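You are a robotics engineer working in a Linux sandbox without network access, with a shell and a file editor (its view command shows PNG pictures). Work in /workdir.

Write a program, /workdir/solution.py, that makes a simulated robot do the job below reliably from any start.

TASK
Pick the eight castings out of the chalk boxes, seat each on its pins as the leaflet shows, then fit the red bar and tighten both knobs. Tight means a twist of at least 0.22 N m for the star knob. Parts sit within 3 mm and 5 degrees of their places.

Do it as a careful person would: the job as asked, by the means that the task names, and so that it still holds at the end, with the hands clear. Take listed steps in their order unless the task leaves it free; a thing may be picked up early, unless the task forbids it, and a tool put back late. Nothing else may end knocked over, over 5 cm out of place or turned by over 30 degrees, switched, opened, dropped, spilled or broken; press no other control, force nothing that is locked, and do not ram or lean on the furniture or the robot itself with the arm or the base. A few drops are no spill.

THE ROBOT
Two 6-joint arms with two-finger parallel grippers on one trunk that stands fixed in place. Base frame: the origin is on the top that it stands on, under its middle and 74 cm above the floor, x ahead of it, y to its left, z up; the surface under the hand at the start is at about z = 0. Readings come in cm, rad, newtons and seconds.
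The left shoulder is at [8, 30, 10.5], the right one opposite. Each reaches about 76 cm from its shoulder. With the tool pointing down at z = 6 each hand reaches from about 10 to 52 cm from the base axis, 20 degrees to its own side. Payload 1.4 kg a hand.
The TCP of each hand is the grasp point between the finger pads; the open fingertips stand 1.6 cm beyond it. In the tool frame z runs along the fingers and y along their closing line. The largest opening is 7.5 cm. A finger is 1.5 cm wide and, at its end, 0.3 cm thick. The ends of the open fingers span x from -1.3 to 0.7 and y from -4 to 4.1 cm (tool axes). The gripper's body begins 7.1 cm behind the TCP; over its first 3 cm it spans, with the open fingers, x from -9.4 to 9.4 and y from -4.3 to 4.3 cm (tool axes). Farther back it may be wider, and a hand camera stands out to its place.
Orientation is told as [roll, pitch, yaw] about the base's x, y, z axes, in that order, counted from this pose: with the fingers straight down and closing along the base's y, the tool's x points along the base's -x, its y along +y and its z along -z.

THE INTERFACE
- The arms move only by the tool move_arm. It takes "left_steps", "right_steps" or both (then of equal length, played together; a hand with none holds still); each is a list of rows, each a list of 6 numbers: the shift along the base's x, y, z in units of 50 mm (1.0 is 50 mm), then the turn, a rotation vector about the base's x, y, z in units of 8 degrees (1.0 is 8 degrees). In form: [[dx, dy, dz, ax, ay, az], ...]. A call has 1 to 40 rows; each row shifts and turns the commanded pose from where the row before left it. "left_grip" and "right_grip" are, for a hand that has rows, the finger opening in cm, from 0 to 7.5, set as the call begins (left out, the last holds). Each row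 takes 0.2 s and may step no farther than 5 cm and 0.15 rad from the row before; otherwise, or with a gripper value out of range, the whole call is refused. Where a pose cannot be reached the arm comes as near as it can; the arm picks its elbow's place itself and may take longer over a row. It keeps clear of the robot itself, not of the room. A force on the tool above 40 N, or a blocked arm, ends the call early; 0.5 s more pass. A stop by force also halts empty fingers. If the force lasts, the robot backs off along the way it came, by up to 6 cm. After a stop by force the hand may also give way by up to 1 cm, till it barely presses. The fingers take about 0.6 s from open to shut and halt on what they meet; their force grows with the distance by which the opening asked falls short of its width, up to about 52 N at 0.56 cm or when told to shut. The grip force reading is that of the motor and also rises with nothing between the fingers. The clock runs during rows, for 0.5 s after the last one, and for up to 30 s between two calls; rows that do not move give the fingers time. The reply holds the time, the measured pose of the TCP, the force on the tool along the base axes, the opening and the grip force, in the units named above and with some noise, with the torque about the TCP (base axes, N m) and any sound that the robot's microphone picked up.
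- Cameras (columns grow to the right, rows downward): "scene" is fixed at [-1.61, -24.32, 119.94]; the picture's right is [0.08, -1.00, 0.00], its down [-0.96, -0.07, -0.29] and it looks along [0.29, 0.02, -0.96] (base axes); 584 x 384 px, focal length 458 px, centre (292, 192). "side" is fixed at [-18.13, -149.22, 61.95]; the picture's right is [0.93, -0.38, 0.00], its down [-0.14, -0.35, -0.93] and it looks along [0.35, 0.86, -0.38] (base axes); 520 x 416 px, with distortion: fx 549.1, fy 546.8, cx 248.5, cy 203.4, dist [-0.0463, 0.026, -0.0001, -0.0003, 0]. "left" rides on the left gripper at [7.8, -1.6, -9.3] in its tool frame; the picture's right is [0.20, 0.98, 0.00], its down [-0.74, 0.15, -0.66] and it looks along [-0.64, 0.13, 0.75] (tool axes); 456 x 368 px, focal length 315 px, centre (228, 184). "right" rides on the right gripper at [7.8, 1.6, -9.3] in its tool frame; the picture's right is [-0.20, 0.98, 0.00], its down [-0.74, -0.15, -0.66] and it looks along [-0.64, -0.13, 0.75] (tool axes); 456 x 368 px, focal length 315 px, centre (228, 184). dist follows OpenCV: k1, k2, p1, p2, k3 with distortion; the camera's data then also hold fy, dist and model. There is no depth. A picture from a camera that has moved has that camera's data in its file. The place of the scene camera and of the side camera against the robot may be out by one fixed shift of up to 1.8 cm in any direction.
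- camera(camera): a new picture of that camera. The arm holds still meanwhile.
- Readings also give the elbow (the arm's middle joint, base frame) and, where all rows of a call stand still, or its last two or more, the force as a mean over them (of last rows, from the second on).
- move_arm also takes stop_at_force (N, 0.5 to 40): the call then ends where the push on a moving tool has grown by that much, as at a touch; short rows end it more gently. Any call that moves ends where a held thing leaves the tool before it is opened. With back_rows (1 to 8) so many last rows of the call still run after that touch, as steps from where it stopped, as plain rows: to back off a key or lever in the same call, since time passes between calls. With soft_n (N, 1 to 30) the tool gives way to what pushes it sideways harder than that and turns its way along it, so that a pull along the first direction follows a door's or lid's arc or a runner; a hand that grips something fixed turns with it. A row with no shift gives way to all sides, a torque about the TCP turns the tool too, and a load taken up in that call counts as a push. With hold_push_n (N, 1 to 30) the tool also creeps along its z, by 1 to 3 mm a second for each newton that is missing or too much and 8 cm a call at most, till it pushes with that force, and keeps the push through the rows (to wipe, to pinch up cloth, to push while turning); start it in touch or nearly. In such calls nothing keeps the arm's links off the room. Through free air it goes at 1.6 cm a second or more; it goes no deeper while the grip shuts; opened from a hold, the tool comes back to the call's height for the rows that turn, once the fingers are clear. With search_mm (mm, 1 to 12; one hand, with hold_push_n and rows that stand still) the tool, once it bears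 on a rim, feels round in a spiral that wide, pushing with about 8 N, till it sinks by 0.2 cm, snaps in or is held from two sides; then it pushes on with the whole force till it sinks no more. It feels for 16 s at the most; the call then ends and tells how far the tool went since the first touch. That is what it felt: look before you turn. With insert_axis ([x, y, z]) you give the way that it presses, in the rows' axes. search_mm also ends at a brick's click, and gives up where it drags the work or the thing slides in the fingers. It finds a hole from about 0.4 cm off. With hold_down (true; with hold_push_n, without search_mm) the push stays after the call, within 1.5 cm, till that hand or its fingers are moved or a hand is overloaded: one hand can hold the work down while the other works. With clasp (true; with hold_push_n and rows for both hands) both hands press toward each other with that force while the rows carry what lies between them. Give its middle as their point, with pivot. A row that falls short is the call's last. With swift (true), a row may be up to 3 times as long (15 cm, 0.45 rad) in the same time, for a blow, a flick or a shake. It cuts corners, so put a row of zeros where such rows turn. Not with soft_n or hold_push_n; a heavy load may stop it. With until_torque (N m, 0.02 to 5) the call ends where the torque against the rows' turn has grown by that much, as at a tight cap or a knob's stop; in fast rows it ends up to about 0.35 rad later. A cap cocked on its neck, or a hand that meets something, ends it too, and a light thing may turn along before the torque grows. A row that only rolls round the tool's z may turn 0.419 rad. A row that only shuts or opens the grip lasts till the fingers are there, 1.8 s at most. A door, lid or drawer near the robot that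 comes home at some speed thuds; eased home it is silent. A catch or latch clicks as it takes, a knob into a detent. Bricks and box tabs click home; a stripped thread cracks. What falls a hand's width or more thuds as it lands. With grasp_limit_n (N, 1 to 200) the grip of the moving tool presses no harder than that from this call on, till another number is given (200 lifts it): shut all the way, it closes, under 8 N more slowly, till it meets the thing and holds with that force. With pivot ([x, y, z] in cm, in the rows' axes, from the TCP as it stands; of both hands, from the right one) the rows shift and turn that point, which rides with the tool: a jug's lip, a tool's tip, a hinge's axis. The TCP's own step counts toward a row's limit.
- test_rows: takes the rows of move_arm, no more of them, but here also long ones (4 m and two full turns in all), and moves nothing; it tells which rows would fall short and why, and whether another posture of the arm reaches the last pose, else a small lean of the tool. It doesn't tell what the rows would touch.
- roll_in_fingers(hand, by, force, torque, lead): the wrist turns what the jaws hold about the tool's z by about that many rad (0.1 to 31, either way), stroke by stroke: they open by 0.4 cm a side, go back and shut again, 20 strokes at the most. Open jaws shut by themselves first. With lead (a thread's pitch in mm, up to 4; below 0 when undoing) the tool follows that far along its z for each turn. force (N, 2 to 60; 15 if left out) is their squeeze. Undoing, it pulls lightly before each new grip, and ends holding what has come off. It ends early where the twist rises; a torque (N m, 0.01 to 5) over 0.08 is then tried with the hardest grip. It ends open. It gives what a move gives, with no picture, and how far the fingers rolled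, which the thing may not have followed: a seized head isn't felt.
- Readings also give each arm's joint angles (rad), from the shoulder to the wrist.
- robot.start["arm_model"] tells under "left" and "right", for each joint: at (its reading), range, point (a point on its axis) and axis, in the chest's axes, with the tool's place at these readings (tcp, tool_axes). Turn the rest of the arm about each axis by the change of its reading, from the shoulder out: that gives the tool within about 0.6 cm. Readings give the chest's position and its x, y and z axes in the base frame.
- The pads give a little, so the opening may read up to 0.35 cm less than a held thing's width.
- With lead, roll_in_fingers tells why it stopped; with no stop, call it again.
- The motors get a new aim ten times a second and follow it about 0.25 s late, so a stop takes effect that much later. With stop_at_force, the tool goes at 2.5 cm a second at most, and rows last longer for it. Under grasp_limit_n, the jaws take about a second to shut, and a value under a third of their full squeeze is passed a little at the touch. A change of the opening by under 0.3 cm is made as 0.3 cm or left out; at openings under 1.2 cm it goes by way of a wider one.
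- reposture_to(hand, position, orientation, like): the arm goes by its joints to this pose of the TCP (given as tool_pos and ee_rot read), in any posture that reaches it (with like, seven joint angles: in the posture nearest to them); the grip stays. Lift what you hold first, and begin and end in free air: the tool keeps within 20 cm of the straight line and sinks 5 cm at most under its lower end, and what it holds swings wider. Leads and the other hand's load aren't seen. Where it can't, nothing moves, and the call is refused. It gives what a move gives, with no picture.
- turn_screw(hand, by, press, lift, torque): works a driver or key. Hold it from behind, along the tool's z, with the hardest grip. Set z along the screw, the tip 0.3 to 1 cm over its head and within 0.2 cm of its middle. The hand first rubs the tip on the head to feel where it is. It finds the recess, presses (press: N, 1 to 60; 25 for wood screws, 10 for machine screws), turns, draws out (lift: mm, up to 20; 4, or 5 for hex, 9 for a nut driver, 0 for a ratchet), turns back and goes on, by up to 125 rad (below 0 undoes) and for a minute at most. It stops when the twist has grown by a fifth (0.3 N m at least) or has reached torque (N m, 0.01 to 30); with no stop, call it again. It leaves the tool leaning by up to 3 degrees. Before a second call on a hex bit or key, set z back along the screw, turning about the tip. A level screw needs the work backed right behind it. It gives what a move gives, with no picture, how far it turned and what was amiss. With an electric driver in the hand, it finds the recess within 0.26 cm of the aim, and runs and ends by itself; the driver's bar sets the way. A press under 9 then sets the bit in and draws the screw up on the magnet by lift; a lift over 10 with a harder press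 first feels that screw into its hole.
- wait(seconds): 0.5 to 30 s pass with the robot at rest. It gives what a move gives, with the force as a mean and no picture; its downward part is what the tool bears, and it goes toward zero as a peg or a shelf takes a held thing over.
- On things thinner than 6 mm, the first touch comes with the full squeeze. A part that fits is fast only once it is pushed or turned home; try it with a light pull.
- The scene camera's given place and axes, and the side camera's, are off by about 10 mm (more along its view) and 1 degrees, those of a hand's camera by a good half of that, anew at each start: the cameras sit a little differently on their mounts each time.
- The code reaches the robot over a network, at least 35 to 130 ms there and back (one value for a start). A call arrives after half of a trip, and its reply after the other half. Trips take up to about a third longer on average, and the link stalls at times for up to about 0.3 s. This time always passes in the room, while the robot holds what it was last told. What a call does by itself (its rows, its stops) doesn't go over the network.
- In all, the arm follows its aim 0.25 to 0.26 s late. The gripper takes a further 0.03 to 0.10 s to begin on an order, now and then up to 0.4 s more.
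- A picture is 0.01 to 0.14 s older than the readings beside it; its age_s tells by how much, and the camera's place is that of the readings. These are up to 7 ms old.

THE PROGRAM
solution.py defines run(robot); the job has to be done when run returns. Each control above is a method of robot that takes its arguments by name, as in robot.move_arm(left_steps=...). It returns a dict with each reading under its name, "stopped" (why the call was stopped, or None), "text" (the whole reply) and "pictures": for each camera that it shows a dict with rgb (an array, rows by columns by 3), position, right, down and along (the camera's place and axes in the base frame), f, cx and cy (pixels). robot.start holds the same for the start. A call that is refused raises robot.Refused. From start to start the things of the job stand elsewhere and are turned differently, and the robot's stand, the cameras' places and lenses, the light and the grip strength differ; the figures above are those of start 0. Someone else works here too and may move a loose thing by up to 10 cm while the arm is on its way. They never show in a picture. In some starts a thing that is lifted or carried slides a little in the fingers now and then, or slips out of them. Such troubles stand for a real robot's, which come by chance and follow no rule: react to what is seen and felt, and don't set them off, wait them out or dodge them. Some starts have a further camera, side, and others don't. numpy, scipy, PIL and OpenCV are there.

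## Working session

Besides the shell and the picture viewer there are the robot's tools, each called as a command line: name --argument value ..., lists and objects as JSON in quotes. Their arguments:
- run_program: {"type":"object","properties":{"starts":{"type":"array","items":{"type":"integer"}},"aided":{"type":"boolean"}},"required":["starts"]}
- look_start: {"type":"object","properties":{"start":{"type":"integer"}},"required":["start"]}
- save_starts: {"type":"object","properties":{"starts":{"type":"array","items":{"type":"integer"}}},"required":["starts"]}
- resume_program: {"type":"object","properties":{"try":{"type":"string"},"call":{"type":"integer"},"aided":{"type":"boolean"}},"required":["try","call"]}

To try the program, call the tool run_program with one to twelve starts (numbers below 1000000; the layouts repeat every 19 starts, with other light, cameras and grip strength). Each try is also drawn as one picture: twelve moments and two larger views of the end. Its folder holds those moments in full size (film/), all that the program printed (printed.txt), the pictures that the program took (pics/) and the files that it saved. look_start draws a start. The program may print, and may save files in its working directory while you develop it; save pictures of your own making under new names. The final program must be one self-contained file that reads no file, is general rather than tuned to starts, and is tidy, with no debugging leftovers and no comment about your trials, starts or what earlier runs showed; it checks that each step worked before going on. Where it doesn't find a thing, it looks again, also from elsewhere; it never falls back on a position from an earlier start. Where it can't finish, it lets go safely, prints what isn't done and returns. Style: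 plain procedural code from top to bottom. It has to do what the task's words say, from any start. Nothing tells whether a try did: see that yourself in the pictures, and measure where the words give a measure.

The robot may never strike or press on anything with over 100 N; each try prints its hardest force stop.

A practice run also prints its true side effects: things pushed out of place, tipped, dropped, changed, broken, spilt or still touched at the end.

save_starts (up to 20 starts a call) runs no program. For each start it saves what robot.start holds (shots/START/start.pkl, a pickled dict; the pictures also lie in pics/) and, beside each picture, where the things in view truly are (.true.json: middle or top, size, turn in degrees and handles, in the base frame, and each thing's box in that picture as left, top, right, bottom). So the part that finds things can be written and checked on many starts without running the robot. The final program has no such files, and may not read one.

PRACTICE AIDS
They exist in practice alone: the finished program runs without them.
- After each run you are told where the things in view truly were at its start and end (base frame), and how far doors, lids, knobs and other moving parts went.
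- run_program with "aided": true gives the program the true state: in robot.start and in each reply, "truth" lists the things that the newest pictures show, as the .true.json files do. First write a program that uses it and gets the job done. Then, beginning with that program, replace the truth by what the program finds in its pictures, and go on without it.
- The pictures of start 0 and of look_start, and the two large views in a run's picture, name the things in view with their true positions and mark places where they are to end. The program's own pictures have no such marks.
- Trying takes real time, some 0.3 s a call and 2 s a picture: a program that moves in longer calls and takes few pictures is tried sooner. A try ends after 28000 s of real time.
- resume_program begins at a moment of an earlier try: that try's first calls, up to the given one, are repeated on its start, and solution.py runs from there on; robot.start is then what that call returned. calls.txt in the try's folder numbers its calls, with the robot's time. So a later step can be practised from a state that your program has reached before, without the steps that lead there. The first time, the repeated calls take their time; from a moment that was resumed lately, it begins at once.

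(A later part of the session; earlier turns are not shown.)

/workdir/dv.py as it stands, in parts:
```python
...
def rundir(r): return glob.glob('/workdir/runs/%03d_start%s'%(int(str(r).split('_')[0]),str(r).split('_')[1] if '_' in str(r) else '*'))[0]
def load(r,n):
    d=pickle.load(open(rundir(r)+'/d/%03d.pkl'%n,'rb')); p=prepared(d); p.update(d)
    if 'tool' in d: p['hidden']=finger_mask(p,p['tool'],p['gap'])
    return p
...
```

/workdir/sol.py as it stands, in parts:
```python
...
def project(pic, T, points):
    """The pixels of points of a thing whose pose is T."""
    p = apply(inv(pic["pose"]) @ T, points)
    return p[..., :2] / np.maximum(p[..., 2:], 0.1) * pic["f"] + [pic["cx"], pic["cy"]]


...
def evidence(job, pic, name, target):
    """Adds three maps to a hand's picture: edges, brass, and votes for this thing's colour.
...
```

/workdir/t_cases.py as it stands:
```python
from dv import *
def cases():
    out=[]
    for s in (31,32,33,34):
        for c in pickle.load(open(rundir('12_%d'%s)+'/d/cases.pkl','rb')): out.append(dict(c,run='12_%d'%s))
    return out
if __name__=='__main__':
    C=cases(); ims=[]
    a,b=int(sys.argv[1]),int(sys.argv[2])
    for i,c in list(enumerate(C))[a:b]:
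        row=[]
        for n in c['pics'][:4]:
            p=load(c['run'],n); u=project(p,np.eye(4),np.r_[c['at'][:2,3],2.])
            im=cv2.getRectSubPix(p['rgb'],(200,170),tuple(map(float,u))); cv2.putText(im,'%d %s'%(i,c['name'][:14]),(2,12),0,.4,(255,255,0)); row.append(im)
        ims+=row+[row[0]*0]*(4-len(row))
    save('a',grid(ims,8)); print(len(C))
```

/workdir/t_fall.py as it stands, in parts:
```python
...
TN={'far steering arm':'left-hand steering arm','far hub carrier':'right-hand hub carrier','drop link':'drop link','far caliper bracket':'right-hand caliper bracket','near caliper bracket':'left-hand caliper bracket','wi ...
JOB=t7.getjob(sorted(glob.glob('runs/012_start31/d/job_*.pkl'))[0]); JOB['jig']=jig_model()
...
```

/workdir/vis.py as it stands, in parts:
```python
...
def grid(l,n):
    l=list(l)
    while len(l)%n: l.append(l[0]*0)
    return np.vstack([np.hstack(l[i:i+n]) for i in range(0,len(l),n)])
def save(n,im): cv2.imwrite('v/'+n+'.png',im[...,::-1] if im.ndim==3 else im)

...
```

run_program --starts '[44,46,48,100,101,102,103,104,105]' --aided true

```text
start 44: the program ran to its end; ended at 1232 s after 573 calls; force stops 0; side effects: none; picture: runs/013_start44/film.png
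truly, at the start (base frame, cm): left-hand steering arm middle [41.5, -34.0, 1.0], turned 105.0 degrees; right-hand hub carrier middle [45.0, 28.2, 1.0], turned 87.0 degrees; drop link middle [9.8, 7.5, 1.0], turned -21.0 degrees; right-hand caliper bracket middle [25.3, -45.7, 1.0], turned -169.0 degrees; left-hand caliper bracket middle [32.0, 20.2, 1.0], turned 31.0 degrees; wishbone middle [22.8, -34.6, 1.0], turned -96.0 degrees; right-hand steering arm middle [23.6, 31.8, 1.0], turned 110.0 degrees; left-hand hub carrier middle [5.3, -45.7, 1.0], turned 46.0 degrees; keeper bar middle [45.6, -4.8, 1.2], turned -84.0 degrees; star knob middle [22.1, 12.6, 1.4], turned -172.0 degrees; star knob middle [44.0, -45.3, 1.4], turned -82.0 degrees; pin jig leaflet middle [60.9, -10.0, 13.3], turned -90.0 degrees; calculator middle [61.5, 46.0, 1.0], turned -102.0 degrees; tape measure middle [63.5, -66.0, 3.3], turned -60.0 degrees
truly, at the end (base frame, cm): left-hand steering arm middle [32.7, 0.8, 2.8], turned -90.0 degrees; right-hand hub carrier middle [32.6, -6.4, 2.8], turned -90.0 degrees; drop link middle [32.7, -13.6, 2.8], turned -90.0 degrees; right-hand caliper bracket middle [32.7, -20.8, 2.8], turned -90.0 degrees; left-hand caliper bracket middle [21.3, 0.8, 2.8], turned 90.0 degrees; wishbone middle [21.7, -6.4, 2.8], turned 90.0 degrees; right-hand steering arm middle [21.3, -13.6, 2.8], turned 90.0 degrees; left-hand hub carrier middle [21.4, -20.8, 2.8], turned 90.0 degrees; keeper bar middle [27.0, -9.9, 5.0], turned -90.0 degrees; star knob middle [27.0, 5.8, 6.0], turned 85.0 degrees; star knob middle [27.0, -25.8, 6.0], turned -16.0 degrees; calculator middle [61.5, 46.0, 1.0], turned -102.0 degrees
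Done: castings seated, bar fitted, both knobs tight.

start 46: the program ran to its end; ended at 1295 s after 571 calls; force stops 0; side effects: none; picture: runs/013_start46/film.png
truly, at the start (base frame, cm): left-hand steering arm middle [42.6, -52.4, 1.0], turned -41.0 degrees; right-hand hub carrier middle [54.2, 23.4, 1.0], turned -24.0 degrees; drop link middle [41.9, 26.9, 1.0], turned 6.0 degrees; right-hand caliper bracket middle [14.1, -42.1, 1.0], turned 91.0 degrees; left-hand caliper bracket middle [13.9, 0.5, 1.0], turned -40.0 degrees; wishbone middle [60.4, -48.9, 1.0], turned -59.0 degrees; right-hand steering arm middle [24.2, 28.9, 1.0], turned -146.0 degrees; left-hand hub carrier middle [28.4, -49.0, 1.0], turned 50.0 degrees; keeper bar middle [49.8, -6.3, 1.2], turned 95.0 degrees; star knob middle [22.6, 10.3, 1.4], turned 77.0 degrees; star knob middle [41.6, -36.3, 1.4], turned 104.0 degrees; calculator middle [66.5, 41.0, 1.0], turned -102.0 degrees
truly, at the end (base frame, cm): left-hand steering arm middle [37.7, -4.2, 2.8], turned -90.0 degrees; right-hand hub carrier middle [37.6, -11.4, 2.8], turned -90.0 degrees; drop link middle [37.7, -18.6, 2.8], turned -90.0 degrees; right-hand caliper bracket middle [37.7, -25.8, 2.8], turned -90.0 degrees; left-hand caliper bracket middle [26.3, -4.2, 2.8], turned 90.0 degrees; wishbone middle [26.6, -11.4, 2.8], turned 90.0 degrees; right-hand steering arm middle [26.4, -18.6, 2.8], turned 90.0 degrees; left-hand hub carrier middle [26.4, -25.9, 2.8], turned 90.0 degrees; keeper bar middle [32.0, -15.0, 5.0], turned 90.0 degrees; star knob middle [32.0, -30.8, 6.0], turned 88.0 degrees; star knob middle [32.0, 0.8, 6.0], turned -122.0 degrees
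Done: castings seated, bar fitted, both knobs tight.

start 48: the program ran to its end; ended at 1187 s after 527 calls; force stops 0; side effects: none; picture: runs/013_start48/film.png
truly, at the start (base frame, cm): left-hand steering arm middle [46.4, -68.1, 1.0], turned 18.0 degrees; right-hand hub carrier middle [28.6, 11.3, 1.0], turned -111.0 degrees; drop link middle [16.4, 2.1, 1.0], turned 173.0 degrees; right-hand caliper bracket middle [11.0, -47.9, 1.0], turned 141.0 degrees; left-hand caliper bracket middle [27.2, -2.0, 1.0], turned 145.0 degrees; wishbone middle [30.0, -55.9, 1.0], turned -117.0 degrees; right-hand steering arm middle [38.6, 25.4, 1.0], turned -177.0 degrees; left-hand hub carrier middle [16.7, -67.1, 1.0], turned 99.0 degrees; keeper bar middle [49.8, -35.8, 1.2], turned -91.0 degrees; star knob middle [50.0, -3.4, 1.4], turned -148.0 degrees; star knob middle [24.9, -46.4, 1.4], turned -97.0 degrees; calculator middle [66.5, 31.0, 1.0], turned -102.0 degrees
truly, at the end (base frame, cm): left-hand steering arm middle [37.7, -14.2, 2.8], turned -90.0 degrees; right-hand hub carrier middle [37.6, -21.4, 2.8], turned -90.0 degrees; drop link middle [37.7, -28.6, 2.8], turned -90.0 degrees; right-hand caliper bracket middle [37.7, -35.8, 2.8], turned -90.0 degrees; left-hand caliper bracket middle [26.3, -14.2, 2.8], turned 90.0 degrees; wishbone middle [26.7, -21.4, 2.8], turned 90.0 degrees; right-hand steering arm middle [26.3, -28.5, 2.8], turned 90.0 degrees; left-hand hub carrier middle [26.4, -35.8, 2.8], turned 90.0 degrees; keeper bar middle [31.9, -24.9, 5.0], turned 90.0 degrees; star knob middle [32.0, -9.2, 6.0], turned -164.0 degrees; star knob middle [32.0, -40.8, 6.0], turned -166.0 degrees; hub nut middle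 [25.0, 94.5, 0.7], turned -80.0 degrees
Done: castings seated, bar fitted, both knobs tight.

start 100: the program ran to its end; ended at 1237 s after 512 calls; force stops 0; side effects: none; picture: runs/013_start100/film.png
truly, at the start (base frame, cm): left-hand steering arm middle [23.6, -12.0, 1.0], turned -86.0 degrees; right-hand hub carrier middle [32.5, 43.0, 1.0], turned -84.0 degrees; drop link middle [21.6, 66.5, 1.0], turned 27.0 degrees; right-hand caliper bracket middle [24.6, -3.5, 1.0], turned -85.0 degrees; left-hand caliper bracket middle [38.8, 51.1, 1.0], turned 94.0 degrees; wishbone middle [59.5, -7.3, 1.0], turned 107.0 degrees; right-hand steering arm middle [21.3, 53.5, 1.0], turned 28.0 degrees; left-hand hub carrier middle [22.3, -31.5, 1.0], turned 134.0 degrees; keeper bar middle [42.4, 12.4, 1.2], turned -90.0 degrees; star knob middle [12.5, 40.2, 1.4], turned -178.0 degrees; star knob middle [38.0, -19.4, 1.4], turned -25.0 degrees; tape measure middle [63.5, -36.0, 3.3], turned -60.0 degrees
truly, at the end (base frame, cm): left-hand steering arm middle [32.6, 30.8, 2.8], turned -90.0 degrees; right-hand hub carrier middle [32.6, 23.7, 2.8], turned -90.0 degrees; drop link middle [29.9, 17.4, 2.2], turned -1.0 degrees; right-hand caliper bracket middle [32.7, 9.2, 2.8], turned -90.0 degrees; left-hand caliper bracket middle [21.3, 30.8, 2.8], turned 90.0 degrees; wishbone middle [21.6, 23.6, 2.8], turned 90.0 degrees; right-hand steering arm middle [21.3, 16.4, 2.8], turned 90.0 degrees; left-hand hub carrier middle [21.4, 9.3, 2.8], turned 90.0 degrees; keeper bar middle [42.4, 12.4, 1.2], turned -90.0 degrees; star knob middle [12.5, 40.2, 1.4], turned -178.0 degrees; star knob middle [38.0, -19.4, 1.4], turned -25.0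 degrees
Not done: drop link, red bar, left knob, right knob

start 101: the program ran to its end; ended at 2254 s after 986 calls; force stops 0; side effects: none; picture: runs/013_start101/film.png
truly, at the start (base frame, cm): left-hand steering arm middle [41.5, -34.0, 1.0], turned 105.0 degrees; right-hand hub carrier middle [45.0, 28.2, 1.0], turned 87.0 degrees; drop link middle [9.8, 7.5, 1.0], turned -21.0 degrees; right-hand caliper bracket middle [25.3, -45.7, 1.0], turned -169.0 degrees; left-hand caliper bracket middle [32.0, 20.2, 1.0], turned 31.0 degrees; wishbone middle [22.8, -34.6, 1.0], turned -96.0 degrees; right-hand steering arm middle [23.6, 31.8, 1.0], turned 110.0 degrees; left-hand hub carrier middle [5.3, -45.7, 1.0], turned 46.0 degrees; keeper bar middle [45.6, -4.8, 1.2], turned -84.0 degrees; star knob middle [22.1, 12.6, 1.4], turned -172.0 degrees; star knob middle [44.0, -45.3, 1.4], turned -82.0 degrees; pin jig leaflet middle [60.9, -10.0, 13.3], turned -90.0 degrees; calculator middle [61.5, 46.0, 1.0], turned -102.0 degrees; tape measure middle [63.5, -66.0, 3.3], turned -60.0 degrees
truly, at the end (base frame, cm): left-hand steering arm middle [32.7, 0.8, 2.8], turned -90.0 degrees; right-hand hub carrier middle [32.6, -6.4, 2.8], turned -90.0 degrees; drop link middle [32.7, -13.6, 2.8], turned -90.0 degrees; right-hand caliper bracket middle [32.7, -20.8, 2.8], turned -90.0 degrees; left-hand caliper bracket middle [21.3, 0.8, 2.8], turned 90.0 degrees; wishbone middle [21.7, -6.4, 2.8], turned 90.0 degrees; right-hand steering arm middle [21.4, -13.6, 2.8], turned 90.0 degrees; left-hand hub carrier middle [21.4, -20.8, 2.8], turned 90.0 degrees; keeper bar middle [26.9, -10.0, 5.0], turned -90.0 degrees; star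 knob middle [27.0, 5.8, 6.0], turned -6.0 degrees; star knob middle [27.0, -25.8, 6.0], turned -75.0 degrees; calculator middle [61.5, 46.0, 1.0], turned -102.0 degrees
Done: castings seated, bar fitted, both knobs tight.

start 102: the program ran to its end; ended at 1866 s after 746 calls; force stops 0; side effects: none; picture: runs/013_start102/film.png
truly, at the start (base frame, cm): left-hand steering arm middle [41.1, -43.8, 1.0], turned 86.0 degrees; right-hand hub carrier middle [14.1, 14.7, 1.0], turned 118.0 degrees; drop link middle [29.8, 32.1, 1.0], turned -53.0 degrees; right-hand caliper bracket middle [23.6, -15.0, 1.0], turned 78.0 degrees; left-hand caliper bracket middle [45.0, 30.5, 1.0], turned 106.0 degrees; wishbone middle [21.7, -35.4, 1.0], turned 70.0 degrees; right-hand steering arm middle [20.7, 48.6, 1.0], turned -165.0 degrees; left-hand hub carrier middle [53.2, -26.6, 1.0], turned 3.0 degrees; keeper bar middle [47.7, 1.4, 1.2], turned -89.0 degrees; star knob middle [48.5, 38.9, 1.4], turned 92.0 degrees; star knob middle [41.2, -21.0, 1.4], turned 118.0 degrees; pin jig leaflet middle [66.4, 11.3, 13.3], turned -92.0 degrees; tape measure middle [68.5, -51.0, 3.3], turned -60.0 degrees; calculator middle [66.5, 61.0, 1.0], turned -102.0 degrees
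truly, at the end (base frame, cm): left-hand steering arm middle [37.7, 15.8, 2.8], turned -90.0 degrees; right-hand hub carrier middle [35.5, 8.1, 2.8], turned -77.0 degrees; drop link middle [37.7, 1.4, 2.8], turned -90.0 degrees; right-hand caliper bracket middle [37.7, -5.8, 2.8], turned -90.0 degrees; left-hand caliper bracket middle [26.3, 15.8, 2.8], turned 90.0 degrees; wishbone middle [26.7, 8.6, 2.8], turned 90.0 degrees; right-hand steering arm middle [26.4, 1.4, 2.8], turned 90.0 degrees; left-hand hub carrier middle [26.4, -5.8, 2.8], turned 89.0 degrees; keeper bar middle [47.7, 1.4, 1.2], turned -89.0 degrees; star knob middle [48.5, 38.9, 1.4], turned 92.0 degrees; star knob middle [41.3, -21.0, 1.4], turned 117.0 degrees
Not done: far hub carrier, red bar, left knob, right knob

start 103: the program ran to its end; ended at 1941 s after 838 calls; force stops 0; side effects: none; picture: runs/013_start103/film.png
truly, at the start (base frame, cm): left-hand steering arm middle [42.6, -52.4, 1.0], turned -41.0 degrees; right-hand hub carrier middle [54.2, 23.4, 1.0], turned -24.0 degrees; drop link middle [41.9, 26.9, 1.0], turned 6.0 degrees; right-hand caliper bracket middle [14.1, -42.1, 1.0], turned 91.0 degrees; left-hand caliper bracket middle [13.9, 0.5, 1.0], turned -40.0 degrees; wishbone middle [60.4, -48.9, 1.0], turned -59.0 degrees; right-hand steering arm middle [24.2, 28.9, 1.0], turned -146.0 degrees; left-hand hub carrier middle [28.4, -49.0, 1.0], turned 50.0 degrees; keeper bar middle [49.8, -6.3, 1.2], turned 95.0 degrees; star knob middle [22.6, 10.3, 1.4], turned 77.0 degrees; star knob middle [41.6, -36.3, 1.4], turned 104.0 degrees; calculator middle [66.5, 41.0, 1.0], turned -102.0 degrees
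truly, at the end (base frame, cm): left-hand steering arm middle [37.7, -4.2, 2.8], turned -90.0 degrees; right-hand hub carrier middle [37.6, -11.4, 2.8], turned -90.0 degrees; drop link middle [37.7, -18.6, 2.8], turned -90.0 degrees; right-hand caliper bracket middle [37.7, -25.8, 2.8], turned -90.0 degrees; left-hand caliper bracket middle [26.3, -4.2, 2.8], turned 90.0 degrees; wishbone middle [26.7, -11.4, 2.8], turned 90.0 degrees; right-hand steering arm middle [26.4, -18.6, 2.8], turned 90.0 degrees; left-hand hub carrier middle [26.4, -25.8, 2.8], turned 90.0 degrees; keeper bar middle [32.0, -15.1, 5.0], turned -90.0 degrees; star knob middle [32.0, 0.8, 6.0], turned 164.0 degrees; star knob middle [32.0, -30.8, 6.0], turned 148.0 degrees
Done: castings seated, bar fitted, both knobs tight.

start 104: the program ran to its end; ended at 2094 s after 836 calls; force stops 0; side effects: none; picture: runs/013_start104/film.png
truly, at the start (base frame, cm): left-hand steering arm middle [33.6, -20.0, 1.0], turned -173.0 degrees; right-hand hub carrier middle [9.9, 51.3, 1.0], turned -91.0 degrees; drop link middle [47.4, 64.7, 1.0], turned -96.0 degrees; right-hand caliper bracket middle [15.0, -1.9, 1.0], turned 137.0 degrees; left-hand caliper bracket middle [37.3, 55.5, 1.0], turned -62.0 degrees; wishbone middle [44.9, -4.0, 1.0], turned 43.0 degrees; right-hand steering arm middle [14.7, 64.8, 1.0], turned 63.0 degrees; left-hand hub carrier middle [18.9, -26.9, 1.0], turned -127.0 degrees; keeper bar middle [50.4, 27.2, 1.2], turned -90.0 degrees; star knob middle [60.9, 50.9, 1.4], turned -176.0 degrees; star knob middle [29.1, -9.4, 1.4], turned -42.0 degrees; tape measure middle [68.5, -31.0, 3.3], turned -60.0 degrees
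truly, at the end (base frame, cm): left-hand steering arm middle [37.6, 35.9, 2.8], turned -90.0 degrees; right-hand hub carrier middle [37.6, 28.6, 2.8], turned -90.0 degrees; drop link middle [36.7, 21.5, 2.2], turned 134.0 degrees; right-hand caliper bracket middle [37.7, 14.2, 2.8], turned -90.0 degrees; left-hand caliper bracket middle [26.3, 35.8, 2.8], turned 90.0 degrees; wishbone middle [26.6, 28.6, 2.8], turned 90.0 degrees; right-hand steering arm middle [26.3, 21.4, 2.8], turned 90.0 degrees; left-hand hub carrier middle [16.0, 22.7, 1.0], turned -177.0 degrees; keeper bar middle [50.4, 27.2, 1.2], turned -90.0 degrees; star knob middle [60.9, 50.9, 1.4], turned -176.0 degrees; star knob middle [29.1, -9.4, 1.4], turned -42.0 degrees
Not done: drop link, near hub carrier, red bar, left knob, right knob

start 105: the program ran to its end; ended at 1467 s after 622 calls; force stops 0; side effects: none; picture: runs/013_start105/film.png
truly, at the start (base frame, cm): left-hand steering arm middle [46.4, -68.1, 1.0], turned 18.0 degrees; right-hand hub carrier middle [28.6, 11.3, 1.0], turned -111.0 degrees; drop link middle [16.4, 2.1, 1.0], turned 173.0 degrees; right-hand caliper bracket middle [11.0, -47.9, 1.0], turned 141.0 degrees; left-hand caliper bracket middle [27.2, -2.0, 1.0], turned 145.0 degrees; wishbone middle [30.0, -55.9, 1.0], turned -117.0 degrees; right-hand steering arm middle [38.6, 25.4, 1.0], turned -177.0 degrees; left-hand hub carrier middle [16.7, -67.1, 1.0], turned 99.0 degrees; keeper bar middle [49.8, -35.8, 1.2], turned -91.0 degrees; star knob middle [50.0, -3.4, 1.4], turned -148.0 degrees; star knob middle [24.9, -46.4, 1.4], turned -97.0 degrees; calculator middle [66.5, 31.0, 1.0], turned -102.0 degrees
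truly, at the end (base frame, cm): left-hand steering arm middle [37.7, -14.2, 2.8], turned -90.0 degrees; right-hand hub carrier middle [37.6, -21.4, 2.8], turned -90.0 degrees; drop link middle [37.7, -28.6, 2.8], turned -90.0 degrees; right-hand caliper bracket middle [37.7, -35.8, 2.8], turned -90.0 degrees; left-hand caliper bracket middle [26.3, -14.2, 2.8], turned 90.0 degrees; wishbone middle [26.7, -21.4, 2.8], turned 90.0 degrees; right-hand steering arm middle [26.4, -28.6, 2.8], turned 90.0 degrees; left-hand hub carrier middle [26.5, -32.3, 3.0], turned 55.0 degrees; keeper bar middle [49.8, -35.8, 1.2], turned -91.0 degrees; star knob middle [50.0, -3.5, 1.4], turned -146.0 degrees; star knob middle [24.9, -46.4, 1.4], turned -97.0 degrees
Not done: near hub carrier, red bar, left knob, right knob
```

```bash
cd /workdir; for s in 44 46 48 100 101 102 103 104 105; do echo "== $s"; grep -E "DROPPED|recover|pics \[|set_upright|STOPPED|END|Traceback" runs/013_start$s/log.txt | sed -e 's/  */ /g' | cut -c1-190; done
```

```text
== 44
 428 899.5 STOPPED stopped in row 33 (left hand): the torque grew by the amount asked; the commanded pose is now the measured one
 446 926.0 STOPPED stopped in row 5 (left hand): the torque grew by the amount asked; the commanded pose is now the measured one
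 555 1206.7 STOPPED stopped in row 29 (right hand): the torque grew by the amount asked; the commanded pose is now the measured one
 573 1231.5 END real 1948 cpu 46
== 46
 100 208.8 recover drop link <18.66 14.98 0.18 yaw 45.1 tilt 0.0> 0.00
 111 238.3 pics [32, 33, 34, 35] found (array([13.86, 10.88, 1.18]), 2) TRUE [14.3, 10.6, 1.0] y-46 t0
 437 933.4 STOPPED stopped in row 18 (right hand): the torque grew by the amount asked; the commanded pose is now the measured one
 459 967.2 recover right knob <16.00 -85.40 0.00 yaw 0.0 tilt 0.0> 0.00
 467 980.1 pics [111, 112, 113, 114] found None TRUE [23.2, 10.7, 1.4] y75 t0 [32.0, 0.8, 6.0] y-122 t0
 541 1246.9 STOPPED stopped in row 30 (right hand): the torque grew by the amount asked; the commanded pose is now the measured one
 559 1273.4 STOPPED stopped in row 5 (right hand): the torque grew by the amount asked; the commanded pose is now the measured one
 571 1294.7 END real 1970 cpu 62
== 48
 425 913.3 STOPPED stopped in row 29 (right hand): the torque grew by the amount asked; the commanded pose is now the measured one
 510 1163.2 STOPPED stopped in row 29 (right hand): the torque grew by the amount asked; the commanded pose is now the measured one
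 527 1186.7 END real 1837 cpu 39
== 100
 82 182.9 DROPPED drop link jig <29.42 19.47 9.11 yaw 15.3 tilt 22.8>
 82 182.9 recover drop link <29.42 19.47 0.00 yaw 15.3 tilt 0.0> 18.00
 90 198.8 pics [25, 26, 27, 28] found None TRUE [29.9, 17.4, 2.2] y-1 t180
 98 221.2 pics [29, 30, 31, 32] found None TRUE [29.9, 17.4, 2.2] y-1 t180
 106 245.1 pics [33, 34, 35, 36] found None TRUE [29.9, 17.4, 2.2] y-1 t180
 115 270.9 pics [37, 38, 39, 40] found None TRUE [29.9, 17.4, 2.2] y-1 t180
 123 288.5 pics [41, 42, 43, 44] found None TRUE [29.9, 17.4, 2.2] y-1 t180
 133 325.6 pics [45, 46, 47, 48] found (array([28.05, 16.41, 4.14]), 58) TRUE [29.9, 17.4, 2.2] y-1 t180
 141 348.4 pics [49, 50, 51, 52] found None TRUE [29.9, 17.4, 2.2] y-1 t180
 149 373.7 pics [53, 54, 55, 56] found None TRUE [29.9, 17.4, 2.2] y-1 t180
 154 396.9 recover drop link <28.50 17.22 3.71 yaw -74.0 tilt 58.6> 0.00
 163 422.3 pics [59, 60, 61, 62] found None TRUE [29.9, 17.4, 2.2] y-1 t180
 512 1237.2 END real 1760 cpu 135
== 101
 84 198.5 DROPPED far hub carrier table <45.91 21.00 3.67 yaw -164.7 tilt 0.4>
 84 198.5 recover far hub carrier <45.91 21.00 0.00 yaw -164.7 tilt 0.0> 18.00
 92 214.3 pics [26, 27, 28, 29] found (array([46.19, 20.31, 0.64]), 0) TRUE [47.3, 19.5, 1.0] y101 t0
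 200 406.2 recover near caliper bracket <32.20 21.10 0.00 yaw 120.0 tilt 0.0> 0.00
 208 420.8 pics [60, 61, 62, 63] found (array([22.92, 23.69, 1.31]), 1) TRUE [24.1, 22.9, 1.0] y41 t0
 222 455.5 DROPPED near caliper bracket jig <15.27 5.10 6.61 yaw 173.6 tilt 2.3>
 222 455.5 recover near caliper bracket <15.27 5.10 0.00 yaw 173.6 tilt 0.0> 18.00
 231 476.7 pics [67, 68, 69, 70] found (array([15.07, 10.69, 1.18]), 177) TRUE [16.3, 10.2, 1.0] y-84 t180
 240 507.1 pics [71, 72, 73, 74] found (array([15.2 , 10.69, 1.16]), 177) TRUE [16.3, 10.2, 1.0] y-84 t180
 241 507.1 set_upright near caliper bracket {side=left grip=<4.41 -1.15 -0.27 yaw -28.0 tilt 15.0> skew=<0.00 0.00 0.00 yaw 0.0 tilt 0.0> width=2.69 cost=34.40 stand=<40.10 17.78 2.12 yaw -9
 262 557.8 pics [77, 78, 79, 80] found (array([41.2 , 18.54, 0.86]), 177) TRUE [42.3, 17.7, 1.0] y-175 t180
 263 557.8 set_upright near caliper bracket {side=left grip=<5.27 -1.13 -0.17 yaw 166.0 tilt 30.0> skew=<0.00 0.00 0.00 yaw 0.0 tilt 0.0> width=2.20 cost=28.45 stand=<42.64 24.74 3.17 yaw 75
 285 618.2 pics [83, 84, 85, 86] found (array([42.71, 23.68, 2.64]), 88) TRUE [43.9, 22.8, 2.9] y28 t90
 286 618.2 set_upright near caliper bracket {side=left grip=<0.61 -1.18 0.75 yaw 45.0 tilt 90.0> skew=<0.00 0.00 0.00 yaw 0.0 tilt 0.0> width=1.50 cost=4.70 stand=<39.90 18.30 1.82 yaw 165.0
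 294 645.8 STOPPED stopped in row 17 (left hand): the held thing left the tool; the commanded pose is now the measured one
 307 669.9 pics [89, 90, 91, 92] found None TRUE [43.0, 20.1, 2.9] y33 t90
 316 699.6 pics [93, 94, 95, 96] found None TRUE [43.0, 20.1, 2.9] y33 t90
 324 724.5 pics [97, 98, 99, 100] found None TRUE [43.0, 20.1, 2.9] y33 t90
 334 753.9 pics [101, 102, 103, 104] found None TRUE [43.0, 20.1, 2.9] y33 t90
 344 789.9 pics [105, 106, 107, 108] found None TRUE [43.0, 20.1, 2.9] y33 t90
 354 826.9 pics [109, 110, 111, 112] found None TRUE [43.0, 20.1, 2.9] y33 t90
 363 858.0 pics [113, 114, 115, 116] found None TRUE [43.0, 20.1, 2.9] y33 t90
 368 882.0 recover near caliper bracket <39.48 22.53 0.00 yaw 165.1 tilt 0.0> 0.00
 376 896.8 pics [119, 120, 121, 122] found (array([41.78, 20.94, 2.55]), 88) TRUE [43.0, 20.1, 2.9] y33 t90
 377 896.8 set_upright near caliper bracket {side=left grip=<0.61 -1.18 0.75 yaw 45.0 tilt 90.0> skew=<0.00 0.00 0.00 yaw 0.0 tilt 0.0> width=1.50 cost=4.81 stand=<42.69 30.06 1.82 yaw -135.
 399 955.4 pics [125, 126, 127, 128] found (array([42.95, 29.46, 0.69]), 1) TRUE [44.4, 28.4, 1.0] y149 t0
 454 1062.3 DROPPED wishbone jig <18.89 -9.48 6.93 yaw 173.9 tilt 0.2>
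 454 1062.3 recover wishbone <18.89 -9.48 0.00 yaw 173.9 tilt 0.0> 18.00
 462 1074.8 pics [143, 144, 145, 146] found (array([ 18.56, -11.25, 3.17]), 91) TRUE [19.5, -11.7, 3.1] y-19 t90
 463 1074.8 set_upright wishbone {side=right grip=<-1.30 -0.60 0.75 yaw 0.0 tilt 90.0> skew=<0.00 0.00 0.00 yaw 0.0 tilt 0.0> width=1.50 cost=5.36 stand=<39.72 -36.96 2.00 yaw -75.0 tilt 36.
 486 1144.0 pics [149, 150, 151, 152] found (array([ 41.25, -35.07, 1.79]), 88) TRUE [41.5, -35.7, 1.9] y125 t90
 487 1144.0 set_upright wishbone {side=right grip=<-1.30 -1.20 0.75 yaw 0.0 tilt 90.0> skew=<0.00 0.00 0.00 yaw 0.0 tilt 0.0> width=1.50 cost=4.59 stand=<39.79 -40.09 1.64 yaw -75.0 tilt 36.
 494 1168.2 STOPPED stopped in row 10 (right hand): the held thing left the tool; the commanded pose is now the measured one
 507 1187.4 pics [155, 156, 157, 158] found (array([ 40.09, -35.09, 1. ]), 0) TRUE [40.5, -35.5, 1.0] y-129 t0
 817 1832.3 STOPPED stopped in row 5 (left hand): the torque grew by the amount asked; the commanded pose is now the measured one
 850 1887.1 DROPPED right knob jig <24.78 -27.28 7.46 yaw 50.9 tilt 17.5>
 850 1887.1 recover right knob <24.78 -27.28 0.00 yaw 50.9 tilt 0.0> 18.00
 858 1902.5 pics [225, 226, 227, 228] found (array([ 29.69, -28.67, 1.42]), 54) TRUE [27.0, 5.8, 6.0] y-6 t0 [30.3, -29.3, 1.5] y-137 t59
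 859 1902.5 set_upright right knob {side=right grip=<0.13 -0.48 2.97 yaw 105.0 tilt 30.0> skew=<0.00 0.00 0.00 yaw 0.0 tilt 0.0> width=3.71 cost=2.23 stand=<40.00 -33.00 -0.10 yaw -105.0 til
 883 1963.7 pics [232, 233, 234, 235] found (array([ 39.97, -33.07, 0.87]), 6) TRUE [27.0, 5.8, 6.0] y-6 t0 [40.2, -33.7, 1.4] y-105 t0
 969 2230.5 STOPPED stopped in row 31 (right hand): the torque grew by the amount asked; the commanded pose is now the measured one
 986 2254.1 END real 3822 cpu 265
== 102
 63 172.1 DROPPED far steering arm table <39.98 47.98 6.34 yaw 75.0 tilt 67.9>
 63 172.1 recover far steering arm <39.98 47.98 0.00 yaw 75.0 tilt 0.0> 18.00
 71 190.3 pics [20, 21, 22, 23] found (array([49.5 , 45.32, 1.17]), 3) TRUE [47.5, 46.2, 1.0] y-27 t0
 108 264.4 DROPPED far hub carrier jig <37.25 8.98 7.12 yaw -52.6 tilt 19.7>
 108 264.4 recover far hub carrier <37.25 8.98 0.00 yaw -52.6 tilt 0.0> 18.00
 116 278.9 pics [33, 34, 35, 36] found (array([36.85, 7.29, 2.67]), 92) TRUE [35.6, 7.8, 2.7] y-68 t90
 117 278.9 set_upright far hub carrier {side=right grip=<2.33 0.65 1.00 yaw -30.0 tilt 90.0> skew=<0.00 0.00 0.00 yaw 0.0 tilt 0.0> width=2.00 cost=7.26 stand=<42.67 -32.80 1.49 yaw 135.0 ti
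 137 342.1 pics [39, 40, 41, 42] found None TRUE [35.5, 7.9, 2.8] y-70 t90
 145 364.7 pics [43, 44, 45, 46] found None TRUE [35.5, 7.9, 2.8] y-70 t90
 153 391.5 pics [47, 48, 49, 50] found (array([59.16, 15.23, 1.48]), 71) TRUE [35.5, 7.9, 2.8] y-70 t90
 161 413.5 pics [51, 52, 53, 54] found (array([58.29, 8.33, 1.72]), 51) TRUE [35.5, 7.9, 2.8] y-70 t90
 169 436.1 pics [55, 56, 57, 58] found None TRUE [35.5, 7.9, 2.8] y-70 t90
 177 460.1 pics [59, 60, 61, 62] found (array([37.38, 7.81, 2.8 ]), 101) TRUE [35.5, 7.9, 2.8] y-70 t90
 186 492.6 pics [63, 64, 65, 66] found None TRUE [35.5, 7.9, 2.8] y-70 t90
 195 521.6 pics [67, 68, 69, 70] found None TRUE [35.5, 7.9, 2.8] y-70 t90
 205 549.3 pics [71, 72, 73, 74] found None TRUE [35.5, 7.9, 2.8] y-70 t90
 213 572.4 pics [75, 76, 77, 78] found (array([57.21, -5.33, 2.09]), 56) TRUE [35.5, 7.9, 2.8] y-70 t90
 221 594.9 pics [79, 80, 81, 82] found None TRUE [35.5, 7.9, 2.8] y-70 t90
 225 608.8 recover far hub carrier <56.45 -5.07 1.44 yaw 107.8 tilt 56.9> 0.00
 233 622.5 pics [85, 86, 87, 88] found None TRUE [35.5, 7.9, 2.8] y-70 t90
 337 911.8 DROPPED drop link table <15.87 9.02 8.63 yaw 75.4 tilt 69.8>
 337 911.8 recover drop link <15.87 9.02 0.00 yaw 75.4 tilt 0.0> 18.00
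 346 935.0 pics [128, 129, 130, 131] found (array([12.16, 4.11, 0.93]), 1) TRUE [11.2, 4.2, 1.0] y19 t0
 407 1070.9 DROPPED far caliper bracket jig <35.91 -5.25 7.52 yaw 21.1 tilt 1.7>
 407 1070.9 recover far caliper bracket <35.91 -5.25 0.00 yaw 21.1 tilt 0.0> 18.00
 415 1088.4 pics [147, 148, 149, 150] found None TRUE [34.3, -8.1, 4.1] y15 t90
 423 1112.5 pics [151, 152, 153, 154] found None TRUE [34.3, -8.1, 4.1] y15 t90
 433 1147.0 pics [155, 156, 157, 158] found None TRUE [34.3, -8.1, 4.1] y15 t90
 441 1173.1 pics [159, 160, 161, 162] found (array([37.12, 7.37, 3.7 ]), 107) TRUE [34.3, -8.1, 4.1] y15 t90
 449 1199.9 pics [163, 164, 165, 166] found None TRUE [34.3, -8.1, 4.1] y15 t90
 458 1233.3 pics [167, 168, 169, 170] found (array([33.97, -8.69, 5.7 ]), 88) TRUE [34.3, -8.1, 4.1] y15 t90
 467 1263.3 pics [171, 172, 173, 174] found (array([35.19, -8.81, 4.08]), 90) TRUE [34.3, -8.1, 4.1] y15 t90
 468 1263.3 set_upright far caliper bracket {side=right grip=<0.55 1.23 1.00 yaw -30.0 tilt 90.0> skew=<0.00 0.00 0.00 yaw 0.0 tilt 0.0> width=2.00 cost=5.17 stand=<39.65 -27.02 1.81 yaw 105
 489 1323.0 pics [177, 178, 179, 180] found (array([ 40.42, -27.34, 0.82]), 4) TRUE [40.3, -26.3, 1.0] y4 t0
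 567 1469.8 DROPPED wishbone table <39.92 -35.91 7.84 yaw 75.1 tilt 65.6>
 567 1469.8 recover wishbone <39.92 -35.91 0.00 yaw 75.1 tilt 0.0> 18.00
 575 1483.9 pics [201, 202, 203, 204] found (array([ 38.58, -32.62, 0.58]), 1) TRUE [38.7, -31.7, 1.0] y17 t0
 746 1866.5 END real 2604 cpu 296
== 103
 37 108.3 DROPPED far steering arm jig <38.69 -8.20 6.32 yaw 24.5 tilt 2.5>
 37 108.3 recover far steering arm <38.69 -8.20 0.00 yaw 24.5 tilt 0.0> 18.00
 45 125.3 pics [13, 14, 15, 16] found (array([38.98, -6.48, 2.13]), 4) TRUE [39.4, -6.7, 2.2] y-98 t0
 46 125.3 set_upright far steering arm {side=right grip=<4.23 1.62 1.67 yaw 48.0 tilt 15.0> skew=<0.00 -0.27 0.05 yaw 0.0 tilt 20.0> width=2.40 cost=12.18 stand=<39.74 -41.98 1.14 yaw -15.0 
 69 181.3 pics [20, 21, 22, 23] found (array([ 40.46, -40.62, 0.73]), 0) TRUE [40.7, -40.9, 1.0] y-123 t0
 149 327.1 STOPPED stopped in row 6 (right hand): the held thing left the tool; the commanded pose is now the measured one
 151 330.4 recover drop link <24.77 11.06 0.00 yaw 37.0 tilt 0.0> 18.00
 164 361.4 pics [46, 47, 48, 49] found (array([20.32, 16.27, 1.4 ]), 2) TRUE [20.7, 16.2, 1.0] y-29 t0
 320 668.1 DROPPED wishbone jig <24.90 -10.67 7.73 yaw -169.9 tilt 16.4>
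 320 668.1 recover wishbone <24.90 -10.67 0.00 yaw -169.9 tilt 0.0> 18.00
 328 681.9 pics [89, 90, 91, 92] found (array([26.6 , -8.66, 3.45]), 16) TRUE [27.0, -8.7, 3.5] y125 t17
 329 681.9 set_upright wishbone {side=right grip=<-0.14 -0.00 1.67 yaw 180.0 tilt 15.0> skew=<0.00 0.00 0.00 yaw 0.0 tilt 0.0> width=3.77 cost=2.51 stand=<12.67 4.91 1.27 yaw -105.0 tilt 12.
 352 742.7 pics [96, 97, 98, 99] found (array([12.69, 6.13, 0.91]), 2) TRUE [13.1, 6.1, 1.0] y172 t0
 414 869.9 DROPPED near steering arm jig <24.95 -12.35 7.08 yaw 173.6 tilt 0.2>
 414 869.9 recover near steering arm <24.95 -12.35 0.00 yaw 173.6 tilt 0.0> 18.00
 422 882.3 pics [114, 115, 116, 117] found (array([ 27.25, -14.67, 3.53]), 19) TRUE [27.5, -14.8, 3.7] y59 t18
 423 882.3 set_upright near steering arm {side=right grip=<-0.24 0.71 1.67 yaw -14.0 tilt 15.0> skew=<0.00 0.00 0.00 yaw 0.0 tilt 0.0> width=2.40 cost=2.67 stand=<16.11 3.06 1.05 yaw 105.0 t
 448 949.8 pics [121, 122, 123, 124] found (array([16.64, 3.62, 0.99]), 2) TRUE [16.9, 3.4, 1.0] y24 t0
 523 1102.5 DROPPED red bar jig <30.88 -15.89 8.16 yaw -74.1 tilt 0.5>
 523 1102.5 recover red bar <30.88 -15.89 0.00 yaw -74.1 tilt 0.0> 18.00
 531 1117.1 pics [143, 144, 145, 146] found (array([ 31.33, -16.46, 4.6 ]), 1) TRUE [31.2, -16.6, 5.0] y106 t0
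 532 1117.1 set_upright red bar {side=right grip=<0.00 0.00 2.80 yaw 0.0 tilt 0.0> skew=<0.00 0.00 0.00 yaw 0.0 tilt 0.0> width=1.20 cost=2.36 stand=<39.94 -41.99 0.00 yaw -15.0 tilt 0.0>}
 554 1175.7 pics [150, 151, 152, 153] found (array([ 39.93, -41.98, 0.98]), 1) TRUE [39.9, -41.9, 1.2] y165 t0
 615 1297.3 DROPPED left knob table <22.03 21.09 3.25 yaw 105.5 tilt 0.9>
 615 1297.3 recover left knob <22.03 21.09 0.00 yaw 105.5 tilt 0.0> 18.00
 623 1312.6 pics [172, 173, 174, 175] found (array([23.31, 20.7 , 1.43]), 50) TRUE [23.5, 20.3, 1.5] y165 t54 [41.6, -36.3, 1.4] y104 t0
 624 1312.6 set_upright left knob {side=left grip=<-0.07 -0.13 2.36 yaw 60.0 tilt 30.0> skew=<0.00 0.00 0.00 yaw 0.0 tilt 0.0> width=3.44 cost=2.06 stand=<37.00 12.00 -0.10 yaw -105.0 tilt 0
 647 1370.9 pics [179, 180, 181, 182] found (array([37.31, 11.9 , 0.94]), 1) TRUE [37.2, 11.4, 1.4] y133 t0 [41.6, -36.3, 1.4] y104 t0
 721 1630.9 STOPPED stopped in row 31 (left hand): the torque grew by the amount asked; the commanded pose is now the measured one
 810 1897.1 STOPPED stopped in row 28 (right hand): the torque grew by the amount asked; the commanded pose is now the measured one
 828 1924.6 STOPPED stopped in row 5 (right hand): the torque grew by the amount asked; the commanded pose is now the measured one
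 838 1941.0 END real 3166 cpu 173
== 104
 93 211.7 DROPPED drop link jig <37.13 21.90 7.28 yaw 50.0 tilt 10.1>
 93 211.7 recover drop link <37.13 21.90 0.00 yaw 50.0 tilt 0.0> 18.00
 101 227.8 pics [26, 27, 28, 29] found None TRUE [36.7, 21.5, 2.2] y134 t180
 109 249.3 pics [30, 31, 32, 33] found None TRUE [36.7, 21.5, 2.2] y134 t180
 117 272.5 pics [34, 35, 36, 37] found (array([50.95, 36.52, 0.81]), 135) TRUE [36.7, 21.5, 2.2] y134 t180
 125 294.5 pics [38, 39, 40, 41] found None TRUE [36.7, 21.5, 2.2] y134 t180
 133 317.0 pics [42, 43, 44, 45] found None TRUE [36.7, 21.5, 2.2] y134 t180
 142 343.0 pics [46, 47, 48, 49] found None TRUE [36.7, 21.5, 2.2] y134 t180
 152 379.2 pics [50, 51, 52, 53] found (array([36.51, 21.89, 2.07]), 179) TRUE [36.7, 21.5, 2.2] y134 t180
 160 400.5 pics [54, 55, 56, 57] found None TRUE [36.7, 21.5, 2.2] y134 t180
 168 422.2 pics [58, 59, 60, 61] found None TRUE [36.7, 21.5, 2.2] y134 t180
 172 436.7 recover drop link <36.36 21.76 3.08 yaw -135.7 tilt 0.6> 0.00
 180 450.8 pics [64, 65, 66, 67] found None TRUE [36.7, 21.5, 2.2] y134 t180
 364 861.3 DROPPED wishbone jig <23.92 24.95 6.70 yaw 179.7 tilt 5.0>
 364 861.3 recover wishbone <23.92 24.95 0.00 yaw 179.7 tilt 0.0> 18.00
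 372 876.2 pics [128, 129, 130, 131] found (array([24.43, 25.49, 2.75]), 89) TRUE [24.5, 25.0, 3.1] y-175 t90
 373 876.2 set_upright wishbone {side=left grip=<-1.30 0.60 0.75 yaw -0.0 tilt 90.0> skew=<0.00 0.00 0.00 yaw 0.0 tilt 0.0> width=1.50 cost=4.96 stand=<25.28 1.12 2.01 yaw 45.0 tilt 46.0>}
 394 930.8 pics [134, 135, 136, 137] found (array([23.83, -0.06, 0.65]), 0) TRUE [23.8, -0.5, 1.0] y-46 t0
 476 1087.4 DROPPED near hub carrier jig <23.71 16.28 7.65 yaw -164.5 tilt 21.9>
 476 1087.4 recover near hub carrier <23.71 16.28 0.00 yaw -164.5 tilt 0.0> 18.00
 485 1106.7 pics [158, 159, 160, 161] found None TRUE [16.0, 22.7, 1.0] y-177 t180
 493 1133.4 pics [162, 163, 164, 165] found None TRUE [16.0, 22.7, 1.0] y-177 t180
 501 1158.7 pics [166, 167, 168, 169] found None TRUE [16.0, 22.7, 1.0] y-177 t180
 511 1186.6 pics [170, 171, 172, 173] found None TRUE [16.0, 22.7, 1.0] y-177 t180
 519 1204.8 pics [174, 175, 176, 177] found None TRUE [16.0, 22.7, 1.0] y-177 t180
 529 1246.2 pics [178, 179, 180, 181] found None TRUE [16.0, 22.7, 1.0] y-177 t180
 538 1277.5 pics [182, 183, 184, 185] found None TRUE [16.0, 22.7, 1.0] y-177 t180
 545 1312.9 recover near hub carrier <23.71 16.28 0.00 yaw -164.5 tilt 0.0> 0.00
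 555 1338.2 pics [188, 189, 190, 191] found None TRUE [16.0, 22.7, 1.0] y-177 t180
 563 1377.7 recover near hub carrier <14.15 23.03 0.00 yaw 93.4 tilt 0.0> 0.00
 571 1387.5 pics [195, 196, 197, 198] found None TRUE [16.0, 22.7, 1.0] y-177 t180
 742 1843.8 recover near hub carrier <14.15 23.03 0.00 yaw 93.4 tilt 0.0> 0.00
 750 1853.4 pics [271, 272, 273, 274] found None TRUE [16.0, 22.7, 1.0] y-177 t180
 836 2093.5 END real 2897 cpu 286
== 105
 127 273.1 DROPPED drop link table <39.89 0.09 9.12 yaw 164.9 tilt 71.3>
 127 273.1 recover drop link <39.89 0.09 0.00 yaw 164.9 tilt 0.0> 18.00
 138 302.7 pics [37, 38, 39, 40] found (array([45.64, 1.62, 0.53]), 5) TRUE [45.6, 1.6, 1.0] y67 t0
 173 377.6 STOPPED stopped in row 8 (right hand): the held thing left the tool; the commanded pose is now the measured one
 175 380.7 recover far caliper bracket <12.16 -47.52 0.00 yaw -128.0 tilt 0.0> 18.00
 186 396.9 pics [50, 51, 52, 53] found (array([ 12.31, -46.84, 1.12]), 4) TRUE [11.9, -46.7, 1.0] y115 t0
 263 546.3 DROPPED wishbone jig <24.96 -22.43 7.08 yaw 160.3 tilt 19.5>
 263 546.3 recover wishbone <24.96 -22.43 0.00 yaw 160.3 tilt 0.0> 18.00
 271 560.0 pics [74, 75, 76, 77] found (array([ 26.39, -22.35, 4.07]), 29) TRUE [26.1, -22.4, 4.2] y76 t28
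 272 560.0 set_upright wishbone {side=right grip=<-0.25 -0.00 0.96 yaw 180.0 tilt 30.0> skew=<0.00 0.00 0.00 yaw 0.0 tilt 0.0> width=3.86 cost=2.80 stand=<24.19 -0.81 1.31 yaw -135.0 tilt 12
 295 622.9 pics [81, 82, 83, 84] found (array([25.29, 0.53, 0.62]), 1) TRUE [25.3, 0.4, 1.0] y133 t0
 376 780.6 DROPPED near hub carrier jig <27.97 -32.55 6.79 yaw -172.7 tilt 12.2>
 376 780.6 recover near hub carrier <27.97 -32.55 0.00 yaw -172.7 tilt 0.0> 18.00
 384 797.0 pics [105, 106, 107, 108] found None TRUE [26.5, -32.3, 3.0] y55 t56
 392 821.8 pics [109, 110, 111, 112] found None TRUE [26.5, -32.3, 3.0] y55 t56
 400 845.8 pics [113, 114, 115, 116] found None TRUE [26.5, -32.3, 3.0] y55 t56
 408 872.1 pics [117, 118, 119, 120] found None TRUE [26.5, -32.3, 3.0] y55 t56
 419 906.8 pics [121, 122, 123, 124] found None TRUE [26.5, -32.3, 3.0] y55 t56
 428 939.4 pics [125, 126, 127, 128] found None TRUE [26.5, -32.3, 3.0] y55 t56
 436 963.3 pics [129, 130, 131, 132] found None TRUE [26.5, -32.3, 3.0] y55 t56
 441 986.2 recover near hub carrier <27.97 -32.55 0.00 yaw -172.7 tilt 0.0> 0.00
 450 1008.0 pics [135, 136, 137, 138] found None TRUE [26.5, -32.3, 3.0] y55 t56
 622 1466.9 END real 2085 cpu 161
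```

```bash
cd /workdir && cat dv.py | head -40; cat > t_loc.py <<'E'
from t_fall import *
def located(run):
    out=[]
    try: f=open(rundir(run)+'/d/located.pkl','rb')
    except FileNotFoundError: return out
    while True:
        try: out.append(dict(pickle.load(f),run=run))
        except EOFError: return out
def setup2(c):
    job=dict(JOB,places=dict(c['places']),done=c['done'],leaflet=c['leaflet'],bare=c['bare'])
    pics=[load(c['run'],n) for n in c['pics']]
    job['belief']=pics[0]['belief'].copy()
    ck=max((f for f in glob.glob(rundir(c['run'])+'/d/job_*.pkl') if int(f.split('_')[-1][:-4])<=c['call']),key=lambda f:int(f.split('_')[-1][:-4])); sv=pickle.load(open(ck,'rb'))
    job['arms'],job['doubt']=sv['arms'],sv['doubt']
    return job,pics
def true2(c):
    l=[t for t in c['truth'] if t['name']==TN[c['name']]]
    return min(l,key=lambda t:norm(t['centre'][:2]-c['target'][:2])) if l else None
def case(run,n): return [c for c in located(run) if c['pics'][0]==n][0]
if __name__=='__main__':
    ims=[]
    for a in sys.argv[1:]:
        run,n=a.split(':'); c=case(run,int(n)); job,pics=setup2(c); m=job['models'][c['name']]; tr=true2(c)
        pics=[evidence(job,p,c['name'],c['target']) for p in pics]
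        for key in ('rgb','votes'):
            for p in pics:
                im=p['rgb'] if key=='rgb' else np.dstack([((p['votes']+1)*127).astype(np.uint8)]*3)
                ims.append(cv2.getRectSubPix(im,(190,160),tuple(map(float,project(p,np.eye(4),np.array(tr['centre']))))))
    save('a',grid(ims,8))
E
python t_loc.py 13_100:25 13_101:89 13_102:39 13_102:147 13_104:26 13_104:158 13_105:105
```

```text
from sol import *
import pickle,glob,sys,os
from vis import save,grid
np.set_printoptions(precision=2,suppress=True,linewidth=200)
M={n:casting_model(n) for n in NESTS}; M['bar']=M['red bar']=bar_model(); M['knob']=M['left knob']=knob_model('left knob',1); M['right knob']=knob_model('right knob',-1)
def rundir(r): return glob.glob('/workdir/runs/%03d_start%s'%(int(str(r).split('_')[0]),str(r).split('_')[1] if '_' in str(r) else '*'))[0]
def load(r,n):
    d=pickle.load(open(rundir(r)+'/d/%03d.pkl'%n,'rb')); p=prepared(d); p.update(d)
    if 'tool' in d: p['hidden']=finger_mask(p,p['tool'],p['gap'])
    return p
def fits(r):
    out=[]
    try:
        with open(rundir(r)+'/d/fits.pkl','rb') as f:
            while True: out.append(pickle.load(f))
    except (EOFError,FileNotFoundError): return out
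def draw(p,z=2,fl=()):
    im=cv2.resize(p['rgb'],None,fx=z,fy=z,interpolation=cv2.INTER_CUBIC)
    cv2.drawContours(im,cv2.findContours((cv2.resize(p['hidden'],None,fx=z,fy=z)>.5).astype(np.uint8),cv2.RETR_LIST,cv2.CHAIN_APPROX_NONE)[0],-1,(80,80,255),1)
    for m,T,c in fl:
        for u in project(p,T,edges_of(m,p,T)[:,0]): cv2.circle(im,(int(u[0]*z*4),int(u[1]*z*4)),3,c,-1,cv2.LINE_AA,2)
    cv2.putText(im,str(p.get('n','')),(5,20),0,.7,(255,255,0),2); return im
if __name__=='__main__':
    r=sys.argv[1]; F=fits(r); ims=[]; ns=[int(a) for a in sys.argv[2:]]; z=float(os.environ.get('Z',1.5 if len(ns)<=4 else 1.1))
    for n in ns:
        p=load(r,n); f=[x for x in F if x[0]==n]; f=sorted(f,key=lambda x:-x[4])[:1] if len(f)>3 else f[-1:]
        ims.append(draw(p,z,[(M[x[1]],p['pose']@x[3],(0,255,0)) for x in f]))
    H=max(i.shape[0] for i in ims);W=max(i.shape[1] for i in ims)
    save('a',grid([np.pad(i,((0,H-i.shape[0]),(0,W-i.shape[1]),(0,0))) for i in ims],min(len(ims),2 if len(ns)<=4 else 3)))
```

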